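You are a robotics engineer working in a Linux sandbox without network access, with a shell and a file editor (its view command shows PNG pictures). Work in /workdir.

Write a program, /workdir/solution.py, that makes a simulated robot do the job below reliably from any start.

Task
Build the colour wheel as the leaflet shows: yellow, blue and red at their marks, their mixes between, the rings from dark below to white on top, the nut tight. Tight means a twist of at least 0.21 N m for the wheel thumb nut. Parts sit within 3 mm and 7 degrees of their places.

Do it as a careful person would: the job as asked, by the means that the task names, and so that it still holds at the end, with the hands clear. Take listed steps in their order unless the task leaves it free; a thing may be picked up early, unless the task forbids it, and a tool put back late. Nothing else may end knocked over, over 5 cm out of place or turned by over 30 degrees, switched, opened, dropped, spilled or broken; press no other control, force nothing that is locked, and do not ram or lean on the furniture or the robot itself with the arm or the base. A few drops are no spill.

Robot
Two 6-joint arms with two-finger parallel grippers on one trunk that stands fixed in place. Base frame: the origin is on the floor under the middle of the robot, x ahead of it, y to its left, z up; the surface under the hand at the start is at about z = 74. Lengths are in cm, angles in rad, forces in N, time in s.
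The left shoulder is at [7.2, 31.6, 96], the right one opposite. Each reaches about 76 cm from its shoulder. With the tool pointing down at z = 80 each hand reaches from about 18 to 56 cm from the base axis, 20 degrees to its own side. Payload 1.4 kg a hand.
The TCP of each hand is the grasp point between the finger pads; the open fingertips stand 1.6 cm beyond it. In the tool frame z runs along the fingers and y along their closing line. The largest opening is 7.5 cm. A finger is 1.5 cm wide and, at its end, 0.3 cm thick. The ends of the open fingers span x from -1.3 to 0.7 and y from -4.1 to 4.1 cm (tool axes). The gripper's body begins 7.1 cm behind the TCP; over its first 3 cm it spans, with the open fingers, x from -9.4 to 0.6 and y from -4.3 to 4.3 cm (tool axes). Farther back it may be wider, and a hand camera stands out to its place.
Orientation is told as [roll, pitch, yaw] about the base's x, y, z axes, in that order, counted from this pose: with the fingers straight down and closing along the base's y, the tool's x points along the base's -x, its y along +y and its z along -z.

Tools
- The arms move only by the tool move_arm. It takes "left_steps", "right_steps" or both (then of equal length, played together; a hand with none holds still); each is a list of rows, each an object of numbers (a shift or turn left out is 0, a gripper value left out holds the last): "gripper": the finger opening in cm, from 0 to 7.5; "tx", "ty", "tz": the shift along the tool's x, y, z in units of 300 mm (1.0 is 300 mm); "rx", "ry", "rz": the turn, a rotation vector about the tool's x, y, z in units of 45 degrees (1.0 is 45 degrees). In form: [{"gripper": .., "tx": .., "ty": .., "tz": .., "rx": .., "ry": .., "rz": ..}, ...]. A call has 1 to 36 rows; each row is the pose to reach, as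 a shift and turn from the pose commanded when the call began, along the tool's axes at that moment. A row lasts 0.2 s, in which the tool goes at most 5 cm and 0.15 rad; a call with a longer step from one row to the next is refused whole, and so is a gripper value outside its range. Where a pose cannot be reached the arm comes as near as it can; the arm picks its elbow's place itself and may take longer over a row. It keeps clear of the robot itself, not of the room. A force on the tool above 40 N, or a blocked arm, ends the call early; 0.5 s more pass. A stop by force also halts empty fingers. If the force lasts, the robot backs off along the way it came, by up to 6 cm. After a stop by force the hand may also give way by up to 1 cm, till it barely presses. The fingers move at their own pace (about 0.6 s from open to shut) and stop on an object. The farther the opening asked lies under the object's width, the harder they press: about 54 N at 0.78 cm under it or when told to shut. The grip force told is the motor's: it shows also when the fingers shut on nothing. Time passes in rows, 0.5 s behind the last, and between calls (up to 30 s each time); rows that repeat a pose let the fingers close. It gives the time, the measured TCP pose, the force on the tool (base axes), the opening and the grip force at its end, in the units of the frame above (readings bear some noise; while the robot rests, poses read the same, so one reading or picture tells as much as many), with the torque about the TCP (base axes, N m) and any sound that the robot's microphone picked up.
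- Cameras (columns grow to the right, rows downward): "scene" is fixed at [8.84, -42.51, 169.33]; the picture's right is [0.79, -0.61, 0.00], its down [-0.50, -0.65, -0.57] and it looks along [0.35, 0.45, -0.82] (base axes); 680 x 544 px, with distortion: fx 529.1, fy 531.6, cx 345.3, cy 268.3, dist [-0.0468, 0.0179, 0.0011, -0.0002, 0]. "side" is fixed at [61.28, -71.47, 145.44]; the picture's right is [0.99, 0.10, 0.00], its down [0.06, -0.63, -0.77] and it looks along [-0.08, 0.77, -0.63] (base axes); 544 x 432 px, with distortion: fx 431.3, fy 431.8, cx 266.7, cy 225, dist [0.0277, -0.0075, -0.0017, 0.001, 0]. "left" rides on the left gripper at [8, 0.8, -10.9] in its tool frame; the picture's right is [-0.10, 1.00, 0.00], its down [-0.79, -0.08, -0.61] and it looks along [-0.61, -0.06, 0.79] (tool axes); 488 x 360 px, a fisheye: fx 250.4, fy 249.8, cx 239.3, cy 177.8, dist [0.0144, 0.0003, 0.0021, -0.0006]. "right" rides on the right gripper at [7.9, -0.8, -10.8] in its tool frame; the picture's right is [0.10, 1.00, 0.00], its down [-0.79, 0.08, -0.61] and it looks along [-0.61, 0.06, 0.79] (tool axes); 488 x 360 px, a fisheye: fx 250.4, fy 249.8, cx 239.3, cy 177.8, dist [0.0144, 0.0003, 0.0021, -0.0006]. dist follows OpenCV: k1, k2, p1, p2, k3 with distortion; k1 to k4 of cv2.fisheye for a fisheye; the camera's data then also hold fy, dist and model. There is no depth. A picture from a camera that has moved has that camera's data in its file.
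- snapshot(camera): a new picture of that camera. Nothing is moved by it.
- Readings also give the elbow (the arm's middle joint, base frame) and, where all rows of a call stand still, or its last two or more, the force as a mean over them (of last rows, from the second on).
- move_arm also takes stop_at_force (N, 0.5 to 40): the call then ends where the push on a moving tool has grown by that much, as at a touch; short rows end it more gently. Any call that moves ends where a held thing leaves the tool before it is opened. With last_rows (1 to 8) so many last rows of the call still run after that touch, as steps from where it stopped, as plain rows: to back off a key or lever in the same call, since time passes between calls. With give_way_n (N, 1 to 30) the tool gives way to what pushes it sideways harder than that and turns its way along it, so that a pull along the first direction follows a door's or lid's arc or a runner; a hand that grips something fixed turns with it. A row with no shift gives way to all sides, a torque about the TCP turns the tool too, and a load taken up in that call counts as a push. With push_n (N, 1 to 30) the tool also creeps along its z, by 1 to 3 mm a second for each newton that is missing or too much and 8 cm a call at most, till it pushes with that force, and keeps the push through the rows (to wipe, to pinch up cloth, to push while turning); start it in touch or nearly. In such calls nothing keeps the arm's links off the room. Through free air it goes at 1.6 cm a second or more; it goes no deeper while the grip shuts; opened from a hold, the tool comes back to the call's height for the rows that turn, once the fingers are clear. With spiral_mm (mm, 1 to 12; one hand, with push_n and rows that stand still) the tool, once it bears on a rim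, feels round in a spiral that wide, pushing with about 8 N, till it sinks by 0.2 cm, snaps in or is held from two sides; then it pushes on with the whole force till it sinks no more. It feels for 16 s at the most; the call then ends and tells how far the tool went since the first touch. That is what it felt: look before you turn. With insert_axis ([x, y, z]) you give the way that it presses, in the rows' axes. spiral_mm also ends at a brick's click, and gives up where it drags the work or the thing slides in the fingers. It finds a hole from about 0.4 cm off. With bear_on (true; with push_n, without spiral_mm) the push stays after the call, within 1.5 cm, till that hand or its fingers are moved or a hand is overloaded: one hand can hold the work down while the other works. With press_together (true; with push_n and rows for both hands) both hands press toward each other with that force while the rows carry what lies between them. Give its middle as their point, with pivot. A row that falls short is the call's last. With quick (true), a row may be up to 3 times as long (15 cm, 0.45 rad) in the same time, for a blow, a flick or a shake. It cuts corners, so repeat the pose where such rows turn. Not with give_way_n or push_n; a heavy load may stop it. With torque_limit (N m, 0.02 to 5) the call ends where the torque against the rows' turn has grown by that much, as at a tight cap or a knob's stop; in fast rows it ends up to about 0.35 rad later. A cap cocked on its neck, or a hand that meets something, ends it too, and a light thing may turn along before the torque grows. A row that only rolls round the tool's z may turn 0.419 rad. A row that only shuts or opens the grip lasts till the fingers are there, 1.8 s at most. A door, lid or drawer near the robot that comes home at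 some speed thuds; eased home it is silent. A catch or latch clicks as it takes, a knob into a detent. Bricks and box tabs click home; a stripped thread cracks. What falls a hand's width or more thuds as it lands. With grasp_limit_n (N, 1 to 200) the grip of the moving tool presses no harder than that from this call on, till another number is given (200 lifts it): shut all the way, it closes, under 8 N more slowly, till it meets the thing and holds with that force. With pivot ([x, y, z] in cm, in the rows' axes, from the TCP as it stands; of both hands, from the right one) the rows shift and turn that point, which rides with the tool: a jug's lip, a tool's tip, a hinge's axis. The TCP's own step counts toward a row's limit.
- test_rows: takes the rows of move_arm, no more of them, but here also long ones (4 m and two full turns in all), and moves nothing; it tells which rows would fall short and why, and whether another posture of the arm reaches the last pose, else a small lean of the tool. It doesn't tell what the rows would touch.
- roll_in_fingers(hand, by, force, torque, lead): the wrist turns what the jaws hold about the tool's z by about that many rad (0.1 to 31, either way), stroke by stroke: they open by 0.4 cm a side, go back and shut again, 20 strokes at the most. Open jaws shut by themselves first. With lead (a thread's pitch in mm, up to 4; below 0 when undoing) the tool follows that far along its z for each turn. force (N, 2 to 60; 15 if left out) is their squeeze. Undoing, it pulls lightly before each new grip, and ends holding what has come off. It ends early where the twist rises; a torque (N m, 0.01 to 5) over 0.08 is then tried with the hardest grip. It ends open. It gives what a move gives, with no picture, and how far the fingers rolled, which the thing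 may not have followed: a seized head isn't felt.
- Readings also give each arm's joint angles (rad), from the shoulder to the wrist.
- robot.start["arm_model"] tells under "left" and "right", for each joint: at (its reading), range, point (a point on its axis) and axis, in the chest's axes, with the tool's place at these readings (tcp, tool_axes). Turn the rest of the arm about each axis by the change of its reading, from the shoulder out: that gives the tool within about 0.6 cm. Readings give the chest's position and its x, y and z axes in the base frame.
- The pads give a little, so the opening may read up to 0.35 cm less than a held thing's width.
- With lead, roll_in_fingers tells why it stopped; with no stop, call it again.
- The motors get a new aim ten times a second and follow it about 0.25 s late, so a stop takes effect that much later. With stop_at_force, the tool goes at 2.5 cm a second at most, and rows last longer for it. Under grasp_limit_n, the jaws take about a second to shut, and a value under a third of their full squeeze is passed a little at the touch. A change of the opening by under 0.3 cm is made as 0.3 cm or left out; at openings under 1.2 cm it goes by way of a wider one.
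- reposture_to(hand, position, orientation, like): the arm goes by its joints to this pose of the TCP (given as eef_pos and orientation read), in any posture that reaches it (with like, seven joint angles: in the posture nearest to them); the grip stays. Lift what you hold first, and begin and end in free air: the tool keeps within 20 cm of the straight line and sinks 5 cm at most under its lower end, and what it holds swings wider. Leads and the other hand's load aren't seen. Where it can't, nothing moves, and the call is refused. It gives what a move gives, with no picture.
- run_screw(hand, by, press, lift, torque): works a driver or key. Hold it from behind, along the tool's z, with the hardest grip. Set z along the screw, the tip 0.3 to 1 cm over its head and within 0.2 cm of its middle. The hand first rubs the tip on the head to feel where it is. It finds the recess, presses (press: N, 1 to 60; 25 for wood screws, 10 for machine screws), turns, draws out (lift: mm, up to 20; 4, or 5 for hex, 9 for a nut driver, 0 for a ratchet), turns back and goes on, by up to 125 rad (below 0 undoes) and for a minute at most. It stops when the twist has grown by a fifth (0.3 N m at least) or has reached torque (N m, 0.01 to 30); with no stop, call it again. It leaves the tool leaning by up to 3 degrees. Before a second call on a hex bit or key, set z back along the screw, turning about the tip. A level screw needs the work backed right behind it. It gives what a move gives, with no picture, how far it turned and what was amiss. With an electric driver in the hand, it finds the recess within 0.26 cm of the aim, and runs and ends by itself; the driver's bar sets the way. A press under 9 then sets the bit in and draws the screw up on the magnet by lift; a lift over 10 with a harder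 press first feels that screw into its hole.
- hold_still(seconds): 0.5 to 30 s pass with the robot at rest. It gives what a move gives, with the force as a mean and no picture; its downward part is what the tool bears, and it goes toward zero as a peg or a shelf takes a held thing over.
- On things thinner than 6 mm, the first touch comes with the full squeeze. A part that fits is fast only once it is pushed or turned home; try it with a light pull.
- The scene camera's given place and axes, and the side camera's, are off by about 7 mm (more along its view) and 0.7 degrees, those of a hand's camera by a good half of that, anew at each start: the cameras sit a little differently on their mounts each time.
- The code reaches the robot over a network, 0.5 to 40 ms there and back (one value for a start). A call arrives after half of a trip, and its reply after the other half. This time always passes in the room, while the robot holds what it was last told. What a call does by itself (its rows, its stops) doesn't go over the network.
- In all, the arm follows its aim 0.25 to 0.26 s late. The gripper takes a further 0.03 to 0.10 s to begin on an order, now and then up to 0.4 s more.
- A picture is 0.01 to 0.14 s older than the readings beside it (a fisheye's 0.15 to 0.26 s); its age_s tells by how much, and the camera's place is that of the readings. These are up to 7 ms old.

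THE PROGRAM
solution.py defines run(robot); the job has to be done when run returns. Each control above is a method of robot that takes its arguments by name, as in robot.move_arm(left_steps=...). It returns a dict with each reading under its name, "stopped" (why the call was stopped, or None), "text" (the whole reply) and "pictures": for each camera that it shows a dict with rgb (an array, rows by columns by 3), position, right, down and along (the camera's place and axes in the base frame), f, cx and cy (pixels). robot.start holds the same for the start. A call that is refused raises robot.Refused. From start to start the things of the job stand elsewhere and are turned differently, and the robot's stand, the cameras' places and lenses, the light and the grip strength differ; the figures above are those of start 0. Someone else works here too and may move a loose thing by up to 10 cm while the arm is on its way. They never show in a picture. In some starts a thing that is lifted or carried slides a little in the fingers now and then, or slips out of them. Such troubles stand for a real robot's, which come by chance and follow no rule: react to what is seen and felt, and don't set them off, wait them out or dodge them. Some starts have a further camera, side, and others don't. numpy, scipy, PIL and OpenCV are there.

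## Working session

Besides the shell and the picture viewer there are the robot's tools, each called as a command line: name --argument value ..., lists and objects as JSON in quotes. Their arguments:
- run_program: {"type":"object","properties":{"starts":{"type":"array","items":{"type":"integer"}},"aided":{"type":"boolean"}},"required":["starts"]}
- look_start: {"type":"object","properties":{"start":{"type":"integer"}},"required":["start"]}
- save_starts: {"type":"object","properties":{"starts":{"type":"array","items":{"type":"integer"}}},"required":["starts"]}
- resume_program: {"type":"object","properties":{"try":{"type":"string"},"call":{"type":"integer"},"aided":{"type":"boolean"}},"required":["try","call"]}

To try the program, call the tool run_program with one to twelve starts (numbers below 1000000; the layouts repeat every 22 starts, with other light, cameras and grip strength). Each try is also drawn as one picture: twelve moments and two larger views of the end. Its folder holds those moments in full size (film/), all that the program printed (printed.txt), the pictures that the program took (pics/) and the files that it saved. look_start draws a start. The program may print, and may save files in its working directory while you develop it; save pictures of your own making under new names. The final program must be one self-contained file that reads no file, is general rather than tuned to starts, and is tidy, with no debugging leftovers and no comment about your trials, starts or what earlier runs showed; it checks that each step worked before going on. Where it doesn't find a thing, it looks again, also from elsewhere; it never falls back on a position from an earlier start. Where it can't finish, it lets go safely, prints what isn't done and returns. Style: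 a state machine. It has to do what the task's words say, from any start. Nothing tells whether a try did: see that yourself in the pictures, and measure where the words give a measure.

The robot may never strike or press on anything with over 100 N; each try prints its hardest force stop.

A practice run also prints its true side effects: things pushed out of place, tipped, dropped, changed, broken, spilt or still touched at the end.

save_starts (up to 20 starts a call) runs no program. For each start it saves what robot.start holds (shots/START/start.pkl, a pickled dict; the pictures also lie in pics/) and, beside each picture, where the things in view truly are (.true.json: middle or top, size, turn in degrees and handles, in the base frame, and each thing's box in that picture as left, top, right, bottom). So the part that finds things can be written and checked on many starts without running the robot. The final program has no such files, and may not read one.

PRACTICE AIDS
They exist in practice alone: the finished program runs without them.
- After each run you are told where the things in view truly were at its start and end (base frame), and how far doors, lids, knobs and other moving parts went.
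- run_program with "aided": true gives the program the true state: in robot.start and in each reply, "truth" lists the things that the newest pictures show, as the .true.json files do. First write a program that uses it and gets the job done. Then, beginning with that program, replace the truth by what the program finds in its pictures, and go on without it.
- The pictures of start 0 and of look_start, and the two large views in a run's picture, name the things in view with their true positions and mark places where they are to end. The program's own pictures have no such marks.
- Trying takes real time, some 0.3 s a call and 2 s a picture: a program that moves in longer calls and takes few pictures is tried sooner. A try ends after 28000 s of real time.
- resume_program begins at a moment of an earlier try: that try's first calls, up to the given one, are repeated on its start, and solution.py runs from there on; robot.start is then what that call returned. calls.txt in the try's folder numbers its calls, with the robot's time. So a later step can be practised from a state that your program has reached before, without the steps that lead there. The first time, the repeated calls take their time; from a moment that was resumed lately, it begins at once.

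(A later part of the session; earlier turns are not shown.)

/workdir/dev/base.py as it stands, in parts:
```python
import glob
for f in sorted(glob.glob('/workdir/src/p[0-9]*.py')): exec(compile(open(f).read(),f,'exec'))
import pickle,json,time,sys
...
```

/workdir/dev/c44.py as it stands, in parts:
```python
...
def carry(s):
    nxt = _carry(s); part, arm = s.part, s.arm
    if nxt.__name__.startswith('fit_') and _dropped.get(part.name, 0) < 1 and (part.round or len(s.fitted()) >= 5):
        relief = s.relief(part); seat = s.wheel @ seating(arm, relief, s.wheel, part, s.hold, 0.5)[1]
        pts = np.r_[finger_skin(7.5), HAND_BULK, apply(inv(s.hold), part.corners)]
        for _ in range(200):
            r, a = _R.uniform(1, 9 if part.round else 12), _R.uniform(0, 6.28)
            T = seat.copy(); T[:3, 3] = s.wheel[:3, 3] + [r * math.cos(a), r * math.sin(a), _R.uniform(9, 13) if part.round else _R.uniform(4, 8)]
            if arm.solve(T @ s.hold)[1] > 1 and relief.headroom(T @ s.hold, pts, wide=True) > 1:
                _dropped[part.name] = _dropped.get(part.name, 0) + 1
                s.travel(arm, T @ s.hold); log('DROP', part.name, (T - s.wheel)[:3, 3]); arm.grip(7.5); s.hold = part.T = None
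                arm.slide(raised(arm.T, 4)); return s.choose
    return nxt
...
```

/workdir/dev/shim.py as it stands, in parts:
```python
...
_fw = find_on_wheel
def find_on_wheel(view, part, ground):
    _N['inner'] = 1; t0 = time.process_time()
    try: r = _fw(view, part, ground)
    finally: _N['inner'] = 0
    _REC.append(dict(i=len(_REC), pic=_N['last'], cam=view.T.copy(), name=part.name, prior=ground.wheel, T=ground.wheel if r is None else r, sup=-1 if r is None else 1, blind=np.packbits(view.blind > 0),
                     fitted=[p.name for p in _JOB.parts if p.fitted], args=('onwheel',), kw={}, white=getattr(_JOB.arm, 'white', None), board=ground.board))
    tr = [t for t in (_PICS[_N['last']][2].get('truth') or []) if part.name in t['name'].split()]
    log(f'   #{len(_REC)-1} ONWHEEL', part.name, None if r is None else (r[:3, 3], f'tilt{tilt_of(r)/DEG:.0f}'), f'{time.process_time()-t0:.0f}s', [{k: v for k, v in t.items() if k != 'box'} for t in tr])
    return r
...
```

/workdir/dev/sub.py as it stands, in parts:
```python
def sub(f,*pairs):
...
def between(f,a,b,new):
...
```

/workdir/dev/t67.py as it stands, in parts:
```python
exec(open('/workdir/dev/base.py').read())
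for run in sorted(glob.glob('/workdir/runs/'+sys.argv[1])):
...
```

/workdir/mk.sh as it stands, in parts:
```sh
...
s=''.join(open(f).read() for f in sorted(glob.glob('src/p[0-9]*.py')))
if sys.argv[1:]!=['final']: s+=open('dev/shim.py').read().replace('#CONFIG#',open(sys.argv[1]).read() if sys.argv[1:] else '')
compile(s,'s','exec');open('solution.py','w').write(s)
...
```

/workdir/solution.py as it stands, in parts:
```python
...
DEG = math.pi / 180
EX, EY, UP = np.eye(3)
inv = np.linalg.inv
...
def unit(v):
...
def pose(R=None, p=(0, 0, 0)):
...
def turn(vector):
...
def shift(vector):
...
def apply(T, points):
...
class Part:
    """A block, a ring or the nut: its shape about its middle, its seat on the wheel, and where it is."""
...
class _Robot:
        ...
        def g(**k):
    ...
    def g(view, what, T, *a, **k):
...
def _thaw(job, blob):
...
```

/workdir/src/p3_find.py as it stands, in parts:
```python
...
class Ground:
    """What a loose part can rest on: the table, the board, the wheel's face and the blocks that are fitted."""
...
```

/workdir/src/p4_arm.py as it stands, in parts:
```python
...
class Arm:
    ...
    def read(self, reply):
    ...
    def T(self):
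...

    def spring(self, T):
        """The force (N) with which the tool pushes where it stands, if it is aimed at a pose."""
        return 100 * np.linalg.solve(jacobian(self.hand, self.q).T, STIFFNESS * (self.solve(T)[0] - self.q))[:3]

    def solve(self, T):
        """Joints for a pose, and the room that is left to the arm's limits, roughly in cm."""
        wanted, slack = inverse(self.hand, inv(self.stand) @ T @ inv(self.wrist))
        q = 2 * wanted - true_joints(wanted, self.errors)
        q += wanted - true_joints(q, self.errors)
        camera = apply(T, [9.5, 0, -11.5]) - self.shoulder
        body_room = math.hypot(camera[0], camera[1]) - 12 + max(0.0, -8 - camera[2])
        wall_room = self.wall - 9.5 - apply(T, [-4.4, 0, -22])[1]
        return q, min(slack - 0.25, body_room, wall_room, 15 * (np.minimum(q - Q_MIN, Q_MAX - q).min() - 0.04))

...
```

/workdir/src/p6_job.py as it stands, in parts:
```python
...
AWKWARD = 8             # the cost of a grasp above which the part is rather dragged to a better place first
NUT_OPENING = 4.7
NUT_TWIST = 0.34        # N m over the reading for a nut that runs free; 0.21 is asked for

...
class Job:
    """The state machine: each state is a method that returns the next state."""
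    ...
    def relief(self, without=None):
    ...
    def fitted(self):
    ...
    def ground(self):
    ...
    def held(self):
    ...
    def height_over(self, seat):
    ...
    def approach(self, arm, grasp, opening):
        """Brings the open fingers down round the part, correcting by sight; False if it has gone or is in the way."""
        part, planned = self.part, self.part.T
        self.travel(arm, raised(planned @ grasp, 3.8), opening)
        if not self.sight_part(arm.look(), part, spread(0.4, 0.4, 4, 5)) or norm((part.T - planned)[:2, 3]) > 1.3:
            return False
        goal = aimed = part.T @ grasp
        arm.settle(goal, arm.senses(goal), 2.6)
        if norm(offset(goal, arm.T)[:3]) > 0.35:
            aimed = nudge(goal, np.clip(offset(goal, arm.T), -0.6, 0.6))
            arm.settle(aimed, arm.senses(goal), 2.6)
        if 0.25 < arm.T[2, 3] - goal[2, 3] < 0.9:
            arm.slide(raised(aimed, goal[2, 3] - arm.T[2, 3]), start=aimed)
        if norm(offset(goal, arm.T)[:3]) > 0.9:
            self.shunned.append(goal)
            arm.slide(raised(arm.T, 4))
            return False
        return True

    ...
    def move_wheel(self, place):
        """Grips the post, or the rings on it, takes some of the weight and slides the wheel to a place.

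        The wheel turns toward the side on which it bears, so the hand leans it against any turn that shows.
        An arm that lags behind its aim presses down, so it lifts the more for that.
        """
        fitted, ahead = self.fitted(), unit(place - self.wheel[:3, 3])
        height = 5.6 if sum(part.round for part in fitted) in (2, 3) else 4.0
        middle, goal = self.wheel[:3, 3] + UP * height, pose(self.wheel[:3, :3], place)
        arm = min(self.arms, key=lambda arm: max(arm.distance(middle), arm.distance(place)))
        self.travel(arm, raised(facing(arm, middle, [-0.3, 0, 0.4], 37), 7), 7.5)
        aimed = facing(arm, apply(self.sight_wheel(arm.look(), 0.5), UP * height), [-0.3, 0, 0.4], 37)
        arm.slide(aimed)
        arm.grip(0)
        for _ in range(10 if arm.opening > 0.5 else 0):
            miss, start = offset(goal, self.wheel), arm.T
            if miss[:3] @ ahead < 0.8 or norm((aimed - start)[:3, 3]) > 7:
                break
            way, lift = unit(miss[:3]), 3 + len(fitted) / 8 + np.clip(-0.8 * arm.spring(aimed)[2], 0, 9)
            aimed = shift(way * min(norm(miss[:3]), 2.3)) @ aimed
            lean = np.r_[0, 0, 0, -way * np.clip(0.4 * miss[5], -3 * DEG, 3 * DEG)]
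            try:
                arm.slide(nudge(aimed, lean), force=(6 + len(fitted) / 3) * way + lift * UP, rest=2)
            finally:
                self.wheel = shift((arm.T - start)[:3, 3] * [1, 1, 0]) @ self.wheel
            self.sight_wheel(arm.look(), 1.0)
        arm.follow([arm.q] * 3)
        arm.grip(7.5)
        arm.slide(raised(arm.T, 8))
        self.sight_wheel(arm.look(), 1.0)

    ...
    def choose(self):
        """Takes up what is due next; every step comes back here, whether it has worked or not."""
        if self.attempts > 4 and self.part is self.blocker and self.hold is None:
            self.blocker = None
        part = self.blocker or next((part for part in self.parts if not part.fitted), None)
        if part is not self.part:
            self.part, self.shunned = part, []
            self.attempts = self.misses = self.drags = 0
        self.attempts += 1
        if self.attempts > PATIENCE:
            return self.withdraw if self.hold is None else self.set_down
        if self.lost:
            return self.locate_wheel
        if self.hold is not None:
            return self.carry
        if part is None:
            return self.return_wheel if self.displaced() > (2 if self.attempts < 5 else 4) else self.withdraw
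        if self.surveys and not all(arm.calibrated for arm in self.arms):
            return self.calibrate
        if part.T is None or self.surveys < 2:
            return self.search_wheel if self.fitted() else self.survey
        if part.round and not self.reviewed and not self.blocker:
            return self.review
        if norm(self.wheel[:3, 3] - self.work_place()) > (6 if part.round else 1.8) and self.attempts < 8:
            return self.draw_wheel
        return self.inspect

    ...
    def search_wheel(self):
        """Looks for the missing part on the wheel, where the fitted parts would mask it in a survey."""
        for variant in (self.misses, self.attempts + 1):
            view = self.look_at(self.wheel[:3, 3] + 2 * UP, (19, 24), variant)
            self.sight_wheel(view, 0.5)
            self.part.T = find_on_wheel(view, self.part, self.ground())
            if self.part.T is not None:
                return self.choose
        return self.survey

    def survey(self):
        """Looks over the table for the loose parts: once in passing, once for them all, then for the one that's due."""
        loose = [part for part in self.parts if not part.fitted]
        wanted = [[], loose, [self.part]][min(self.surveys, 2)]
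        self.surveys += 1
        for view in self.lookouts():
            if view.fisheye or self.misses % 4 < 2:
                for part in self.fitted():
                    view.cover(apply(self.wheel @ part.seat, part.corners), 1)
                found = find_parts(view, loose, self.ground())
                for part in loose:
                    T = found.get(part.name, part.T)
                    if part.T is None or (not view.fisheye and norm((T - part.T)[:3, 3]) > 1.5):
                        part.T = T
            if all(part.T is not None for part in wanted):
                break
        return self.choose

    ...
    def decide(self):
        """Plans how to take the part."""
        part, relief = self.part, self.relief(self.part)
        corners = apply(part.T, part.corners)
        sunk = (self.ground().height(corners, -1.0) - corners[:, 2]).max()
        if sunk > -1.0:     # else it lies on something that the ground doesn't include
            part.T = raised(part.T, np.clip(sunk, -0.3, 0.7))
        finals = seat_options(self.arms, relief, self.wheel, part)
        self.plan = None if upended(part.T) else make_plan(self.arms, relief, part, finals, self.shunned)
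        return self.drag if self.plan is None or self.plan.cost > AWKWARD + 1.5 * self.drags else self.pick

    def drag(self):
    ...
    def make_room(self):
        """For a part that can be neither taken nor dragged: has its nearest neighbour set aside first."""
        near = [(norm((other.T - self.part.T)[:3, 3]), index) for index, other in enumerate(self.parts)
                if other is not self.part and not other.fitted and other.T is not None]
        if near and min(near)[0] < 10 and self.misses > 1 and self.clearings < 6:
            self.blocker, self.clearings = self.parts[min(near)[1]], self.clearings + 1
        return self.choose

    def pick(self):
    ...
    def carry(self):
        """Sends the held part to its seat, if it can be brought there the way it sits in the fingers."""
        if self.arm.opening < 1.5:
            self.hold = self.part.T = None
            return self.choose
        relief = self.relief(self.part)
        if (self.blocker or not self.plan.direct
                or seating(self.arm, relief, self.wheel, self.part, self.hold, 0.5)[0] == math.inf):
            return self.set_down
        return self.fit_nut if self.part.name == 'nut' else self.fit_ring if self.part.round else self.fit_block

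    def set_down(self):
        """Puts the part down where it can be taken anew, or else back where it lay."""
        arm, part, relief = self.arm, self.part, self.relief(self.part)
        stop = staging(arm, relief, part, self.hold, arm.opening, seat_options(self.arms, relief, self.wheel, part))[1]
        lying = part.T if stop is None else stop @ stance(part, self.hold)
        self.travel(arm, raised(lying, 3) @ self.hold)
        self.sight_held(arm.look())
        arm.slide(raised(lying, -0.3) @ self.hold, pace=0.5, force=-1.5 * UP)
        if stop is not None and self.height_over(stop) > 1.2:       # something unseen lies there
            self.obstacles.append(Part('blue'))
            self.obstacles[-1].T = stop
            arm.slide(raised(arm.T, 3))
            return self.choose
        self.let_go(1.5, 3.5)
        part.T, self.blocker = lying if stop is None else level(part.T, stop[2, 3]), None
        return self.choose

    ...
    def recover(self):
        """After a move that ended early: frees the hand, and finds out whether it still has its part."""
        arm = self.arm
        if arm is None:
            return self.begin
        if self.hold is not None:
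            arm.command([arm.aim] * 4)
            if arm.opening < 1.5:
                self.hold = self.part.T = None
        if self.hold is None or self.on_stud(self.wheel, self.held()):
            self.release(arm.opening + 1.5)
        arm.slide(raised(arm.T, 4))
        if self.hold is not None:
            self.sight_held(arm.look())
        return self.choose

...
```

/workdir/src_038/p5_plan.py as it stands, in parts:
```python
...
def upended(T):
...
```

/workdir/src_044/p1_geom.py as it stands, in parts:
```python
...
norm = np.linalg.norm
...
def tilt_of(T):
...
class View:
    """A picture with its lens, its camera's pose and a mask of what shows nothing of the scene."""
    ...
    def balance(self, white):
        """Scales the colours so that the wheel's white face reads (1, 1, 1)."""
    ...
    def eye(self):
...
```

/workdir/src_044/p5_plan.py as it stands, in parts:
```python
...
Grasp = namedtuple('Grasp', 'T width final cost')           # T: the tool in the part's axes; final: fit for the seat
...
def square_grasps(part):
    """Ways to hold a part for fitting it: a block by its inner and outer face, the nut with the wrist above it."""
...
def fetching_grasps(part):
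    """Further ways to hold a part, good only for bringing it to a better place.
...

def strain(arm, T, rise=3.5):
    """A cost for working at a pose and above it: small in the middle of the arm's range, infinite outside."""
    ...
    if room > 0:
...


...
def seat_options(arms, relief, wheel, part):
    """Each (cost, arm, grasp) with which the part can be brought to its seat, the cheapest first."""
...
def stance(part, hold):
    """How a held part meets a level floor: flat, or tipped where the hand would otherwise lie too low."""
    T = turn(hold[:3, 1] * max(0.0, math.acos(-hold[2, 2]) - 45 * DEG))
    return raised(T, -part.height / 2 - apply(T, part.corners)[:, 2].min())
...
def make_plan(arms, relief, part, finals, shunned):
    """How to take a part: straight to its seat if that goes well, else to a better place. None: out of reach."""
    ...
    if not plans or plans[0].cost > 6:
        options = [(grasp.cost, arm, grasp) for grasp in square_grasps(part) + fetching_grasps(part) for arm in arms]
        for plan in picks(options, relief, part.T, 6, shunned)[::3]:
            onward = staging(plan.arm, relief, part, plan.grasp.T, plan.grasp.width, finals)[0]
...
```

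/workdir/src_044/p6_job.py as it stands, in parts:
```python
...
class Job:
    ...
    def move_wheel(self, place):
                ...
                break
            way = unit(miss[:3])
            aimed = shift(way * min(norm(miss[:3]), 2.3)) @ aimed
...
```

```bash
cd /workdir; python - <<'P'
exec(open('/workdir/dev/sub.py').read())
between('src/p4_arm.py','    def spring(self','    def solve(self','')
sub('src/p6_job.py',
("        An arm that lags behind its aim presses down, so it lifts the more for that.\n",""),
("way, lift = unit(miss[:3]), 3 + len(fitted) / 8 + np.clip(-0.8 * arm.spring(aimed)[2], 0, 9)","way = unit(miss[:3])"),
("force=(6 + len(fitted) / 3) * way + lift * UP, rest=2)","force=(2 * way + UP) * (3 + len(fitted) / 6), rest=2)"),
("(2 if self.attempts < 5 else 4)","(2 if self.attempts < 9 else 4)"),
('''        self.plan = None if upended(part.T) else make_plan(self.arms, relief, part, finals, self.shunned)
        return self.drag if self.plan is None or self.plan.cost > AWKWARD + 1.5 * self.drags else self.pick
''','''        self.plan = make_plan(self.arms, relief, part, finals, self.shunned)
        if self.plan is None or self.plan.cost > AWKWARD + 1.5 * self.drags or (upended(part.T) and self.drags < 3):
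            return self.drag
        return self.pick
'''),
('''        """For a part that can be neither taken nor dragged: has its nearest neighbour set aside first."""
''','''        """For a part that can be neither taken nor dragged: has its nearest neighbour set aside first.

        If it is upended, the next plan will also take its other face for the top.
        """
        if upended(self.part.T):
            self.part.T = self.part.T @ turn(EX * math.pi)
'''),
("        if self.arm.opening < 1.5:\n","        if self.arm.opening < EMPTY:\n"),
("            if arm.opening < 1.5:\n","            if arm.opening < EMPTY:\n"),
("NUT_OPENING = 4.7\n","EMPTY = 0.9             # an opening under which the fingers hold no part\nNUT_OPENING = 4.7\n"),
("self.height_over(stop) > 1.2:       # something","self.held()[2, 3] > lying[2, 3] + 1.2:      # something"),
)
sub('src/p5_plan.py',
("def strain(arm, T, rise=3.5):",'''def face_grasps(part):
    """Ways to lift a part that is upended by its two faces."""
    return [Grasp(turn(UP * direction * DEG) @ turn(EX * side * math.pi / 2) @ shift(-UP * out), part.height, False,
                  2 + 2 * out)
            for direction, side, out in product(range(0, 360, 15), (1, -1), np.array([0.2, 0.4, 0.55]) * part.width)]


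def strain(arm, T, rise=3.5):'''),
("    T = turn(hold[:3, 1] * max(0.0,","    T = turn(unit(np.cross(UP, hold[:3, 2])) * max(0.0,"),
('''        options = [(grasp.cost, arm, grasp) for grasp in square_grasps(part) + fetching_grasps(part) for arm in arms]
''','''        grasps = square_grasps(part) + fetching_grasps(part) + face_grasps(part) * upended(part.T)
        options = [(grasp.cost, arm, grasp) for grasp in grasps for arm in arms]
'''))
P
./mk.sh dev/c44.py
cat > dev/t68.py <<'P'
import sys,os
os.chdir('/tmp')
exec(open('/workdir/solution.py').read())
class R:
    Refused=Exception
    start=pickle.load(open('/workdir/shots/0/start.pkl','rb'))
def load(run,call):
    job=Job(R);S=pickle.load(open(f'/workdir/runs/{run}/rec.pkl','rb'))['states'];c=min(S,key=lambda k:abs(k-call));_thaw(job,S[c][1]);return job
if __name__=='__main__':
  p=Part('red');g=square_grasps(p)[-1];print(unit(np.cross(UP,g.T[:3,2])),g.T[:3,1],apply(pose(stance(p,g.T)[:3,:3]),g.T[:3,2]))
  for run,call in (('046_start5',780),('046_start5',790),('046_start26',379),('046_start26',391),('046_start31',761),('046_start31',768)):
    job=load(run,call);part=job.part
    for flip in (0,1):
        t0=time.time();relief=job.relief(part);finals=seat_options(job.arms,relief,job.wheel,part)
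        plan=make_plan(job.arms,relief,part,finals,[])
        print(run,part.name,(part.T-job.wheel)[:3,3],part.T[:3,2],plan and (round(plan.cost,1),plan.arm.hand,round(plan.grasp.width,1),round(plan.opening,1),plan.direct,(part.T@plan.grasp.T)[:3,2],inv(plan.grasp.T)[:3,3]),f'{time.time()-t0:.0f}s')
        part.T=part.T@turn(EX*math.pi)
P
python dev/t68.py
```

```text
[ 1.  0. -0.] [1. 0. 0.] [ 0.   -0.71 -0.71]
046_start5 nut [-0.07 -3.69  1.33] [-0.03  0.99 -0.16] None 0s
046_start5 nut [-0.07 -3.69  1.33] [ 0.03 -0.99  0.16] (np.float64(7.7), 'left', np.float64(3.2), np.float64(4.5), False, array([ 0.04, -0.07, -1.  ]), array([0.64, 0.  , 0.86])) 1s
046_start5 nut [5.87 4.59 2.43] [0. 0. 1.] (np.float64(0.8), 'left', 3.2, np.float64(5.0), True, array([ 0.24, -0.24, -0.94]), array([ 0.25, -0.  ,  1.47])) 0s
046_start5 nut [5.87 4.59 2.43] [-0. -0. -1.] None 0s
046_start26 lime [-0.35 -1.82  1.92] [0.08 1.   0.  ] (np.float64(8.8), 'left', np.float64(3.9), np.float64(5.7), False, array([-0.28, -0.48, -0.83]), array([ 0.88, -0.  ,  1.31])) 1s
046_start26 lime [-0.35 -1.82  1.92] [-0.08 -1.   -0.  ] (np.float64(9.9), 'left', np.float64(4.7), np.float64(6.5), False, array([-0.01,  0.09, -1.  ]), array([0.44, 0.07, 0.84])) 1s
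046_start26 lime [-0.54 -1.73  1.98] [ 0.11  0.99 -0.  ] (np.float64(8.7), 'left', np.float64(3.9), np.float64(5.7), False, array([-0.27, -0.47, -0.84]), array([ 0.88, -0.  ,  1.31])) 1s
046_start26 lime [-0.54 -1.73  1.98] [-0.11 -0.99  0.  ] (np.float64(9.6), 'left', np.float64(4.7), np.float64(6.5), False, array([ 0.02,  0.08, -1.  ]), array([0.44, 0.07, 0.84])) 1s
046_start31 ochre [-0.48 -4.71  1.85] [0.14 0.99 0.01] (np.float64(11.1), 'left', 1.6, np.float64(2.9), False, array([ 0.  ,  0.01, -1.  ]), array([-0.  ,  0.  ,  1.76])) 1s
046_start31 ochre [-0.48 -4.71  1.85] [-0.14 -0.99 -0.01] (np.float64(11.0), 'left', 1.6, np.float64(2.9), False, array([ 0.  ,  0.01, -1.  ]), array([ 0.  , -0.  ,  1.76])) 1s
046_start31 ochre [-0.6  -4.76  2.04] [0.16 0.99 0.  ] (np.float64(10.8), 'left', 1.6, np.float64(2.9), False, array([ 0.24, -0.03, -0.97]), array([ 0.  , -0.  ,  1.76])) 1s
046_start31 ochre [-0.6  -4.76  2.04] [-0.16 -0.99 -0.  ] (np.float64(10.6), 'left', 1.6, np.float64(2.9), False, array([ 0.24, -0.03, -0.97]), array([-0.  , -0.  ,  1.76])) 1s
```

```bash
cd /workdir; awk '/DROP nut/{f=1} f{print}' runs/046_start5/log.txt | grep -v "^S choose\|^S make_room\|^S decide\|wheel 0" | cut -c1-150 | head -70
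```

```text
DROP nut [-2.33 -5.47 10.04]
  c773 grip (7.5,) op7.49 0.0
  c774 r n7 at [42.63  0.96 92.77] miss [ 0.05 -0.01 -0.28 -0.17  0.23 -0.14] op7.49 tw-0.04
S search_wheel nut c774 t2111 a2 
  c776 r n34 at [ 22.99 -51.   100.14] miss [-0.01 -0.    0.14 -0.1   0.06  0.2 ] op7.49 tw0.06
  c777 l n17 at [40.67  8.64 97.53] miss [-0.26 -0.31  0.04 -0.56  0.47 -0.61] op7.49 tw0.04
   #318 ONWHEEL nut (array([44.52,  2.88, 78.49]), 'tilt87') 4s []
S inspect nut c778 t2124 a3 
  c779 l n21 at [42.97  7.63 90.78] miss [-0.02 -0.04  0.01  0.27  0.02 -0.11] op7.49 tw-0.01
   #319 nut 0.38/18 [  0.59   1.29  -0.85  76.47 -42.09   2.54] tilt0
   #320 nut 0.39/19 [  0.6    1.28  -0.88  76.16 -42.56   1.98] tilt0
   #321 nut 0.50/13 [  0.02   0.11  -0.26 -12.08   0.75  32.26] 
   #322 nut 0.46/24 [ -0.1    0.78  -0.1  -42.37   9.11  34.98] tilt50
S drag nut c780 t2134 a3 
   DRAG [44.54  2.99 78.58] tilt81 plan None None
S inspect nut c780 t2134 a4 
  c781 l n5 at [41.44  8.44 96.02] miss [ 0.17  0.19  0.05 -0.28 -0.02  0.25] op7.49 tw0.02
   #323 nut 0.40/21 [   0.52    0.53   -0.99   17.34 -130.46 -111.81] tilt0
   #324 nut 0.41/19 [   0.53    0.53   -0.98   20.22 -128.74 -110.43] tilt0
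   #325 nut 0.55/16 [ 0.18  0.14  0.06 -0.37  0.83  3.19] 
   #326 nut 0.59/17 [ 0.19  0.09 -0.04  3.02  2.45 -0.16] tilt84
S drag nut c782 t2138 a4 
   DRAG [44.72  3.13 78.58] tilt81 plan None None
S inspect nut c782 t2138 a5 
  c783 l n9 at [41.47  8.62 94.33] miss [ 0.11  0.18 -0.23  0.25  0.05 -0.01] op7.49 tw0.02
   #327 nut 0.39/18 [   0.18    0.91   -1.02   12.91 -136.31 -116.37] tilt0
   #328 nut 0.35/17 [   0.18    0.89   -1.02   23.72 -130.14 -111.96] tilt0
   #329 nut 0.60/14 [ 0.04 -0.21  0.05  0.36  0.11  1.69] 
   #330 nut 0.60/16 [-0.    0.16 -0.04  4.35  1.32  0.44] tilt85
S drag nut c784 t2142 a5 
   DRAG [44.77  2.93 78.58] tilt81 plan None None
S inspect nut c784 t2142 a6 
  c786 l n40 at [41.31  1.76 90.43] miss [-0.01  0.06  0.03  0.02  0.11  0.05] op7.49 tw0.00
   #331 nut 0.19/7 [  -0.18    0.35   -0.98   24.89 -130.79 -113.55] tilt0
   #332 nut 0.20/8 [  -0.1     0.34   -0.98   26.69 -129.63 -112.75] tilt0
   #333 nut 0.12/4 [-0.1  -0.03  0.01 -0.87  0.3   6.07] 
   #334 nut 0.21/9 [ -0.16   0.33  -0.08  -4.42  80.01 150.4 ] tilt43
S search_wheel nut c787 t2153 a7 
  c789 l n40 at [32.32 16.06 97.78] miss [ 0.03 -0.03  0.5  -0.36 -0.73  0.04] op7.49 tw0.01
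   #336 ONWHEEL nut (array([50.45, 11.2 , 79.33]), 'tilt0') 5s []
S inspect nut c790 t2164 a8 
  c791 l n17 at [49.77 14.96 91.27] miss [0.02 0.18 0.12 0.13 0.04 0.24] op7.49 tw-0.02
   #337 nut 0.28/14 [-0.02 -0.14  0.05 -0.03 -0.04 -2.79] tilt0
   #338 nut 0.29/14 [ 0.4  -0.43  0.09  0.04 -0.01 -1.4 ] tilt0
   #339 nut 0.38/17 [ 0.25 -0.61  0.12 -3.09  9.8  -2.46] 
   #340 nut 0.55/16 [  0.01   0.91   1.01  32.09  83.78 -35.17] tilt88
S drag nut c792 t2174 a8 
   DRAG [50.46 12.11 80.27] tilt88 plan None ('left', 'lean30', 'roll-2', 'room9.3', array([-3.8 ,  3.55, -0.  ]))
  c793 l n22 at [52.44 10.4  86.62] miss [ 0.06  0.12  0.12  0.07 -0.19  0.27] op0.00 tw-0.03
   #341 nut 0.21/10 [-0.13 -0.21 -0.    0.71  0.94  0.4 ] 
S inspect nut c794 t2181 a9 
  c795 l n22 at [49.63 15.68 91.68] miss [-0.06  0.   -0.4  -0.05  0.55 -0.28] op7.49 tw0.00
   #342 nut 0.33/14 [  0.37  -1.42  -0.81 -67.27 -56.72 -10.46] tilt0
   #343 nut 0.33/14 [  0.38  -1.44  -0.81 -67.16 -56.88 -10.24] tilt0
   #344 nut 0.53/16 [-0.06  0.01  0.11 -0.91 -1.26 -0.23] 
   #345 nut 0.54/16 [ 0.27 -0.11  0.07 -0.39 -0.88 -0.19] tilt87
S drag nut c796 t2187 a9 
   DRAG [50.4  12.12 80.24] tilt86 plan None ('left', 'lean30', 'roll-2', 'room9.4', array([-3.78,  3.57, -0.  ]))
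  c797 l n22 at [52.38 10.35 86.66] miss [ 0.07  0.06  0.18  0.13 -0.23  0.35] op0.00 tw0.01
   #346 nut 0.24/10 [-0.14  0.16 -0.27 -2.47 -2.68 -0.87] 
S inspect nut c798 t2194 a10 
  c799 l n22 at [49.59 15.58 91.47] miss [-0.04 -0.11 -0.59  0.02  0.55  0.01] op7.49 tw-0.01
   #347 nut 0.30/16 [  0.46  -1.39  -0.84 -60.86 -61.36  -2.16] tilt0
   #348 nut 0.30/15 [  0.47  -1.36  -0.87 -61.22 -60.99  -2.8 ] tilt0
   #349 nut 0.53/16 [ 0.02 -0.04  0.11  0.18 -0.05 -0.3 ] 
   #350 nut 0.54/16 [ 0.33 -0.18  0.09  0.7   0.55 -0.4 ] tilt87
S drag nut c800 t2200 a10 
   DRAG [50.42 12.08 80.25] tilt87 plan None ('left', 'lean30', 'roll-2', 'room9.4', array([-3.76,  3.59, -0.  ]))
  c801 l n22 at [52.41 10.36 86.36] miss [ 0.09  0.12 -0.12 -0.04 -0.09  0.19] op0.00 tw-0.01
   #351 nut 0.25/12 [-0.19 -0.2   0.01  0.89  1.32 -0.03] 
```

```bash
cd /workdir; python dev/show.py 046_start5 3 1.0 318 326 330 334 336 340
```

```text
(no output)
```

View /workdir/v/a.png

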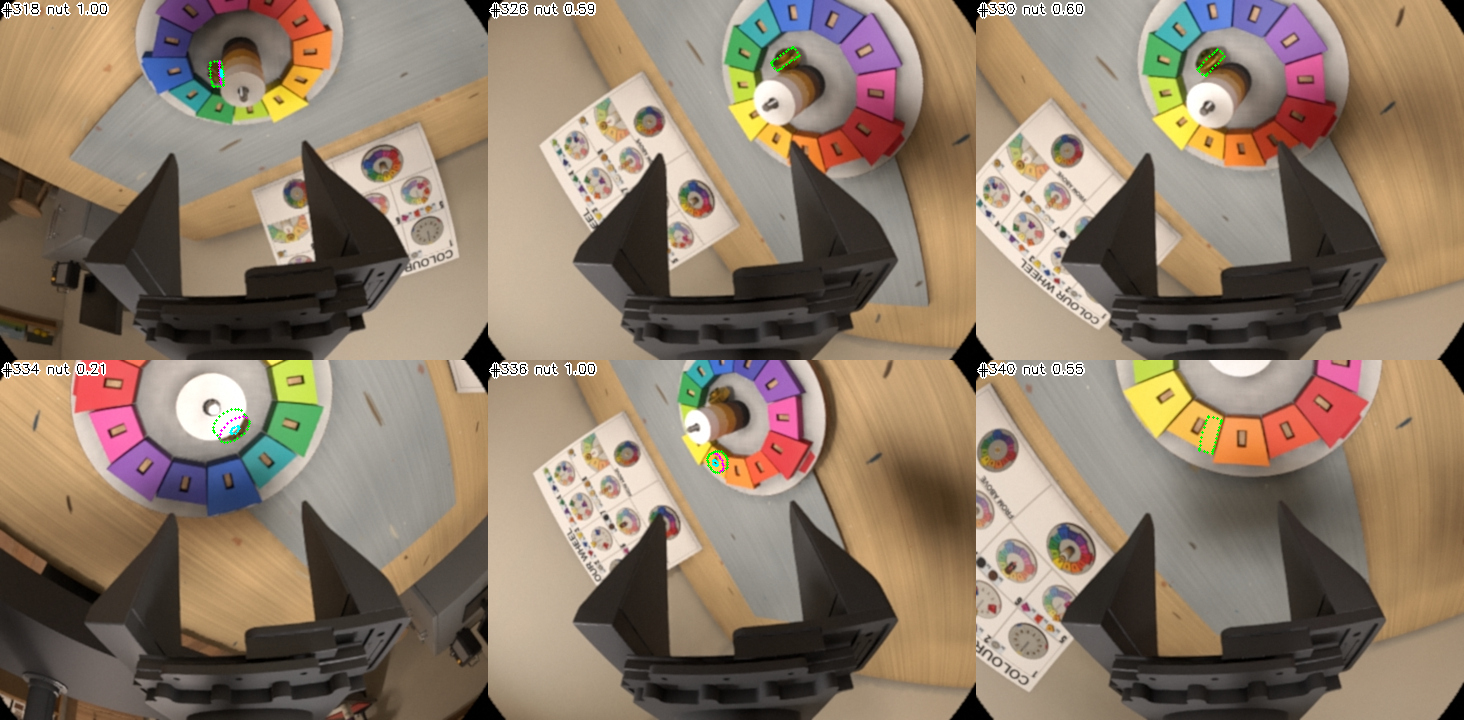

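```bash
cd /workdir; cat > dev/t69.py <<'P'
exec(open('/workdir/dev/base.py').read().replace("exec(compile(open(f).read(),f,'exec'))","exec(compile(open(f).read().replace('return max([(0.45, None)] + found, key=lambda entry: entry[0])[1]','return max([(0, np.eye(4))] + found, key=lambda entry: entry[0])'),f,'exec'))"))
for run in sorted(glob.glob('/workdir/runs/'+sys.argv[1])):
    D=pickle.load(open(run+'/rec.pkl','rb'))
    for r in D['rec']:
        if r['args']!=('onwheel',) or len(r['fitted'])<11: continue
        p=dict(D['pics'][r['pic']][2]);p['rgb']=cv2.imdecode(np.frombuffer(p['rgb'],np.uint8),1);v=View(p)
        if r['white'] is not None: v.balance(r['white'])
        v.T=r['cam'];v.blind=np.unpackbits(r['blind'])[:v.blind.size].reshape(v.blind.shape).astype(np.float32)
        g=Ground(r['board'],r['prior'],[Part(n) for n in r['fitted']]);out=[]
        for n in ['umber','ochre','sand','white','nut','black']:
            if n in r['fitted'] or (n!=r['name'] and r['i']%2): continue
            s,T=find_on_wheel(v,Part(n),g);out.append(f"{'*' if n==r['name'] else ''}{n} {s:.2f}"+(f"({norm((T-g.wheel)[:2,3]):.0f},t{tilt_of(T)/DEG:.0f})" if s>.4 else ''))
        print(run[-8:],r['i'],r['name'],' '.join(out),flush=True)
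P
(python dev/t69.py '046_start[53]*' > /tmp/a.txt &  python dev/t69.py '046_start14' > /tmp/b.txt; wait); cat /tmp/a.txt /tmp/b.txt
```

```text
Traceback (most recent call last):
  File "/workdir/dev/t69.py", line 5, in <module>
    if r['args']!=('onwheel',) or len(r['fitted'])<11: continue
       ^^^^^^^^^^^^^^^^^^^^^^^
ValueError: The truth value of an array with more than one element is ambiguous. Use a.any() or a.all()
Traceback (most recent call last):
  File "/workdir/dev/t69.py", line 5, in <module>
    if r['args']!=('onwheel',) or len(r['fitted'])<11: continue
       ^^^^^^^^^^^^^^^^^^^^^^^
ValueError: The truth value of an array with more than one element is ambiguous. Use a.any() or a.all()
```

```bash
cd /workdir; sed -i "s/if r\['args'\]!=('onwheel',) or/if 'board' not in r or/" dev/t69.py; (python dev/t69.py '046_start[53]*' > /tmp/a.txt &  python dev/t69.py '046_start14' > /tmp/b.txt; wait); cat /tmp/a.txt /tmp/b.txt
```

```text
_start31 238 magenta umber 0.00 ochre 0.45(8,t51) sand 0.21 white 0.46(12,t68) nut 0.87(6,t52) black 0.31
_start31 240 magenta umber 0.29 ochre 0.41(8,t0) sand 0.19 white 0.42(11,t89) nut 0.51(7,t86) black 0.00
_start31 274 black umber 0.00 ochre 0.30 sand 0.22 white 0.46(2,t89) nut 0.53(8,t87) *black 0.84(9,t0)
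_start31 286 umber *umber 0.86(7,t0) ochre 0.29 sand 0.18 white 0.44(12,t68) nut 0.53(8,t88)
_start31 298 ochre *ochre 0.77(5,t90) sand 0.22 white 0.49(11,t89) nut 0.52(8,t87)
6_start5 216 magenta umber 0.00 ochre 0.27 sand 0.19 white 0.45(12,t67) nut 0.50(8,t0) black 0.10
6_start5 241 black *black 0.79(4,t0)
6_start5 255 umber *umber 0.58(7,t0)
6_start5 268 ochre *ochre 0.77(5,t34) sand 0.20 white 0.43(11,t44) nut 0.48(8,t0)
6_start5 282 sand *sand 0.20 white 0.44(12,t69) nut 0.48(8,t44)
6_start5 284 sand *sand 0.93(10,t0) white 0.38 nut 0.44(8,t0)
6_start5 296 white *white 0.43(12,t43) nut 0.47(8,t0)
6_start5 302 white *white 0.73(5,t41) nut 0.55(8,t43)
6_start5 318 nut *nut 0.51(8,t86)
6_start5 336 nut *nut 0.54(7,t0)
6_start5 372 nut *nut 0.52(7,t89)
_start14 199 magenta 
_start14 226 black umber 0.97(21,t0) ochre 0.29 sand 0.23 white 0.52(12,t69) nut 0.60(8,t0) *black 0.79(4,t0)
_start14 238 umber *umber 0.48(4,t0) ochre 0.30 sand 0.28 white 0.50(11,t83) nut 0.45(8,t0)
_start14 253 ochre *ochre 0.83(8,t0)
_start14 267 sand *sand 0.27
_start14 269 sand *sand 0.24
_start14 275 sand *sand 0.74(8,t0)
_start14 289 white *white 0.76(5,t33)
_start14 303 nut *nut 0.79(8,t1)
```

```bash
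cd /workdir; python - <<'P'
exec(open('/workdir/dev/sub.py').read())
sub('src/p3_find.py',
('''def find_on_wheel(view, part, ground):
    """The pose of a part that has come to rest on the wheel's face, on its blocks or on its post; else None."""''',
'''def find_on_wheel(view, part, ground, least):
    """The pose of a part that rests on the wheel's face, its blocks or its post; None if no fit scores that much."""'''),
("max([(0.45, None)] + found","max([(least, None)] + found"))
sub('src/p6_job.py',
("return self.search_wheel if self.fitted() else self.survey","return self.search_wheel if self.fitted() and self.surveys % 2 == 0 else self.survey"),
('''        for variant in (self.misses, self.attempts + 1):
''','''        self.surveys += 1
        for variant in (self.misses, self.attempts + 1):
'''),
('''self.ground())
            if self.part.T is not None:
                return self.choose
        return self.survey
''','''self.ground(), 0.65 - self.attempts / 100)
            if self.part.T is not None:
                break
        return self.choose
'''),
('''norm((part.T - planned)[:2, 3]) > 1.3:
''','''norm((part.T - planned)[:2, 3]) > 1.3:
            self.misses += 1
'''))
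sub('dev/shim.py',("def find_on_wheel(view, part, ground):","def find_on_wheel(view, part, ground, least):"),("_fw(view, part, ground)","_fw(view, part, ground, least)"))
sub('dev/c44.py',("_R.uniform(1, 9 if part.round else 12)","_R.uniform(0.5, 6)"),("len(s.fitted()) >= 5","len(s.fitted()) >= 8"))
P
./mk.sh dev/c44.py; awk 'length>120' src/*.py
```

```text
(no output)
```

run_program --starts '[12,23,2,30]' --aided true

```text
start 12: the program ran to its end; ended at 2196 s after 691 calls; force stops 0; side effects: none; picture: runs/047_start12/film.png
truly, at the start (base frame, cm): wheel base middle [54.0, 16.0, 80.8], turned -90.0 degrees; yellow colour block middle [37.2, 54.4, 75.5], turned 88.0 degrees; lime colour block middle [38.3, -29.2, 74.9], turned 122.0 degrees; green colour block middle [42.1, 38.2, 76.1], turned 3.0 degrees; teal colour block middle [36.8, -5.6, 74.9], turned 77.0 degrees; blue colour block middle [53.6, 54.3, 76.1], turned -62.0 degrees; indigo colour block middle [34.6, -13.4, 74.9], turned 144.0 degrees; violet colour block middle [69.3, 46.2, 76.1], turned -107.0 degrees; magenta colour block middle [68.3, -28.8, 75.6], turned 97.0 degrees; red colour block middle [44.6, -3.8, 76.1], turned -74.0 degrees; vermilion colour block middle [70.4, 58.3, 76.1], turned -140.0 degrees; orange colour block middle [65.6, -13.9, 76.1], turned 154.0 degrees; amber colour block middle [52.9, 44.1, 76.1], turned 57.0 degrees; black tone ring middle [63.4, -5.4, 76.0], turned -52.0 degrees; umber tone ring middle [53.0, 36.0, 76.0], turned -90.0 degrees; ochre tone ring middle [52.5, -25.4, 76.0], turned -10.0 degrees
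truly, at the end (base frame, cm): wheel base middle [45.9, 16.1, 80.8], turned -90.0 degrees; yellow colour block middle [54.7, 16.1, 77.9], turned -89.0 degrees; lime colour block middle [52.9, 12.0, 77.9], turned -120.0 degrees; green colour block middle [50.1, 8.7, 77.9], turned -150.0 degrees; teal colour block middle [45.9, 7.9, 77.9], turned 180.0 degrees; blue colour block middle [41.4, 8.4, 77.9], turned 150.0 degrees; indigo colour block middle [38.8, 12.1, 77.9], turned 120.0 degrees; violet colour block middle [37.4, 16.1, 77.9], turned 90.0 degrees; magenta colour block middle [45.8, 15.8, 85.6], turned 162.0 degrees; red colour block middle [41.5, 23.8, 77.9], turned 30.0 degrees; vermilion colour block middle [45.9, 24.2, 77.9], turned 0.0 degrees; orange colour block middle [50.2, 23.4, 77.9], turned -30.0 degrees; amber colour block middle [52.9, 20.1, 77.9], turned 120.0 degrees; black tone ring middle [63.1, -5.4, 76.0], turned -52.0 degrees; umber tone ring middle [52.7, 36.0, 76.0], turned -90.0 degrees; ochre tone ring middle [52.2, -25.4, 76.0], turned -10.0 degrees
Not done: these parts are not fitted: magenta, black, umber, ochre, sand, white, nut
Not done: the wheel is not back in its place.

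start 23: the program ran to its end; ended at 1940 s after 563 calls; force stops 0; side effects: none; picture: runs/047_start23/film.png
truly, at the start (base frame, cm): wheel base middle [54.0, 1.0, 80.8], turned -90.0 degrees; yellow colour block middle [53.5, 29.6, 76.1], turned -130.0 degrees; lime colour block middle [45.1, -30.2, 76.1], turned 57.0 degrees; green colour block middle [38.3, 18.7, 75.8], turned 171.0 degrees; teal colour block middle [52.9, -19.0, 76.1], turned -99.0 degrees; blue colour block middle [48.6, 43.6, 76.1], turned 93.0 degrees; indigo colour block middle [39.6, -44.8, 74.9], turned 72.0 degrees; violet colour block middle [66.6, 21.7, 76.1], turned -47.0 degrees; magenta colour block middle [69.7, -42.9, 75.9], turned -124.0 degrees; red colour block middle [38.7, -17.2, 75.8], turned -164.0 degrees; vermilion colour block middle [67.5, 32.5, 76.1], turned -86.0 degrees; orange colour block middle [60.7, -25.9, 76.1], turned -94.0 degrees; amber colour block middle [36.9, 30.0, 75.5], turned -47.0 degrees; black tone ring middle [62.0, -19.0, 76.0], turned -90.0 degrees; umber tone ring middle [53.0, 21.0, 76.0], turned -90.0 degrees; ochre tone ring middle [51.9, -45.3, 74.8], turned 55.0 degrees
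truly, at the end (base frame, cm): wheel base middle [44.9, 0.5, 80.8], turned -87.0 degrees; yellow colour block middle [53.7, 0.9, 77.9], turned -88.0 degrees; lime colour block middle [52.1, -3.2, 77.9], turned -118.0 degrees; green colour block middle [49.5, -6.7, 77.9], turned -148.0 degrees; teal colour block middle [45.3, -7.6, 77.9], turned -178.0 degrees; blue colour block middle [40.8, -7.3, 77.9], turned 153.0 degrees; indigo colour block middle [38.0, -3.9, 77.9], turned 122.0 degrees; violet colour block middle [36.4, 0.1, 77.9], turned 93.0 degrees; magenta colour block middle [69.5, -43.0, 75.8], turned -122.0 degrees; red colour block middle [40.1, 8.0, 77.9], turned 33.0 degrees; vermilion colour block middle [67.2, 32.5, 76.1], turned -86.0 degrees; orange colour block middle [48.8, 8.1, 77.9], turned -27.0 degrees; amber colour block middle [45.2, 0.7, 85.6], turned -54.0 degrees; black tone ring middle [61.8, -19.0, 76.0], turned -90.0 degrees; umber tone ring middle [52.7, 21.0, 76.0], turned -90.0 degrees; ochre tone ring middle [51.9, -45.3, 74.8], turned 55.0 degrees
Not done: these parts are not fitted: amber, vermilion, magenta, black, umber, ochre, sand, white, nut
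Not done: the wheel is not back in its place.

start 2: the program ran to its end; ended at 3046 s after 1008 calls; force stops 0; side effects: none; picture: runs/047_start2/film.png
truly, at the start (base frame, cm): wheel base middle [54.4, -2.4, 80.8], turned -90.0 degrees; yellow colour block middle [34.9, 22.5, 74.9], turned 46.0 degrees; lime colour block middle [53.7, -47.7, 75.5], turned -22.0 degrees; green colour block middle [44.6, 17.8, 76.1], turned -56.0 degrees; teal colour block middle [45.5, -26.4, 76.1], turned -14.0 degrees; blue colour block middle [41.0, 38.4, 76.1], turned -156.0 degrees; indigo colour block middle [37.5, -37.8, 75.5], turned -121.0 degrees; violet colour block middle [69.0, 17.8, 76.1], turned 97.0 degrees; magenta colour block middle [70.7, -27.2, 76.1], turned 150.0 degrees; red colour block middle [36.2, -25.1, 74.9], turned 108.0 degrees; vermilion colour block middle [61.7, 43.4, 75.4], turned 127.0 degrees; orange colour block middle [72.3, -37.5, 76.0], turned -54.0 degrees; amber colour block middle [35.5, 29.7, 74.9], turned -1.0 degrees; black tone ring middle [62.4, -22.4, 76.0], turned -90.0 degrees; umber tone ring middle [53.3, 17.6, 76.0], turned -90.0 degrees; ochre tone ring middle [53.6, -38.6, 76.0], turned 0.0 degrees
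truly, at the end (base frame, cm): wheel base middle [43.9, 7.9, 80.8], turned -74.0 degrees; yellow colour block middle [52.4, 10.3, 77.9], turned -74.0 degrees; lime colour block middle [51.8, 5.9, 77.9], turned 76.0 degrees; green colour block middle [50.0, 2.0, 77.9], turned -134.0 degrees; teal colour block middle [46.1, 0.0, 77.9], turned -164.0 degrees; blue colour block middle [41.7, -0.7, 77.9], turned 166.0 degrees; indigo colour block middle [38.2, 2.1, 77.9], turned 136.0 degrees; violet colour block middle [35.7, 5.6, 77.9], turned 106.0 degrees; magenta colour block middle [35.9, 9.9, 77.9], turned -104.0 degrees; red colour block middle [37.5, 14.1, 77.9], turned 48.0 degrees; vermilion colour block middle [41.7, 15.7, 77.9], turned 16.0 degrees; orange colour block middle [46.0, 16.1, 77.9], turned -13.0 degrees; amber colour block middle [49.6, 13.7, 77.9], turned -44.0 degrees; black tone ring middle [43.8, 7.9, 77.8], turned -130.0 degrees; umber tone ring middle [43.8, 7.9, 79.4], turned -153.0 degrees; ochre tone ring middle [43.8, 7.9, 81.0], turned -22.0 degrees
Not done: these parts are not fitted: nut
Not done: the wheel is not back in its place.

start 30: the program ran to its end; ended at 3291 s after 1165 calls; force stops 1, the hardest at 40 N; side effects: none; picture: runs/047_start30/film.png
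truly, at the start (base frame, cm): wheel base middle [54.0, 6.0, 80.8], turned -90.0 degrees; yellow colour block middle [44.3, 49.8, 75.9], turned 146.0 degrees; lime colour block middle [42.7, -25.5, 76.1], turned 118.0 degrees; green colour block middle [36.9, 39.3, 75.4], turned -2.0 degrees; teal colour block middle [52.9, -14.0, 76.1], turned -99.0 degrees; blue colour block middle [35.1, 31.4, 74.9], turned -117.0 degrees; indigo colour block middle [34.8, -25.6, 74.9], turned -156.0 degrees; violet colour block middle [72.6, 26.2, 75.8], turned -33.0 degrees; magenta colour block middle [69.1, -19.6, 76.1], turned 169.0 degrees; red colour block middle [44.6, -13.8, 76.1], turned -74.0 degrees; vermilion colour block middle [57.1, 37.6, 76.1], turned 14.0 degrees; orange colour block middle [70.4, -31.1, 76.1], turned 108.0 degrees; amber colour block middle [53.4, 51.4, 74.9], turned 80.0 degrees; black tone ring middle [62.0, -14.0, 76.0], turned -90.0 degrees; umber tone ring middle [53.0, 26.0, 76.0], turned -90.0 degrees; ochre tone ring middle [53.7, -35.0, 76.0], turned 143.0 degrees
truly, at the end (base frame, cm): wheel base middle [53.9, 6.1, 80.8], turned -86.0 degrees; yellow colour block middle [62.8, 6.7, 77.9], turned -86.0 degrees; lime colour block middle [61.3, 2.5, 77.9], turned -116.0 degrees; green colour block middle [58.7, -0.9, 77.9], turned -145.0 degrees; teal colour block middle [54.5, -2.0, 77.9], turned -176.0 degrees; blue colour block middle [50.0, -1.9, 77.9], turned 154.0 degrees; indigo colour block middle [47.2, 1.6, 77.9], turned 123.0 degrees; violet colour block middle [45.4, 5.5, 77.9], turned 94.0 degrees; magenta colour block middle [46.6, 9.7, 77.9], turned -116.0 degrees; red colour block middle [49.0, 13.4, 77.9],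 turned 34.0 degrees; vermilion colour block middle [53.4, 14.2, 77.9], turned -176.0 degrees; orange colour block middle [57.7, 13.8, 77.9], turned -26.0 degrees; amber colour block middle [60.7, 10.7, 77.9], turned -56.0 degrees; black tone ring middle [53.9, 6.2, 77.8], turned -99.0 degrees; umber tone ring middle [54.0, 6.2, 79.4], turned -167.0 degrees; ochre tone ring middle [54.0, 6.1, 81.0], turned -167.0 degrees
```

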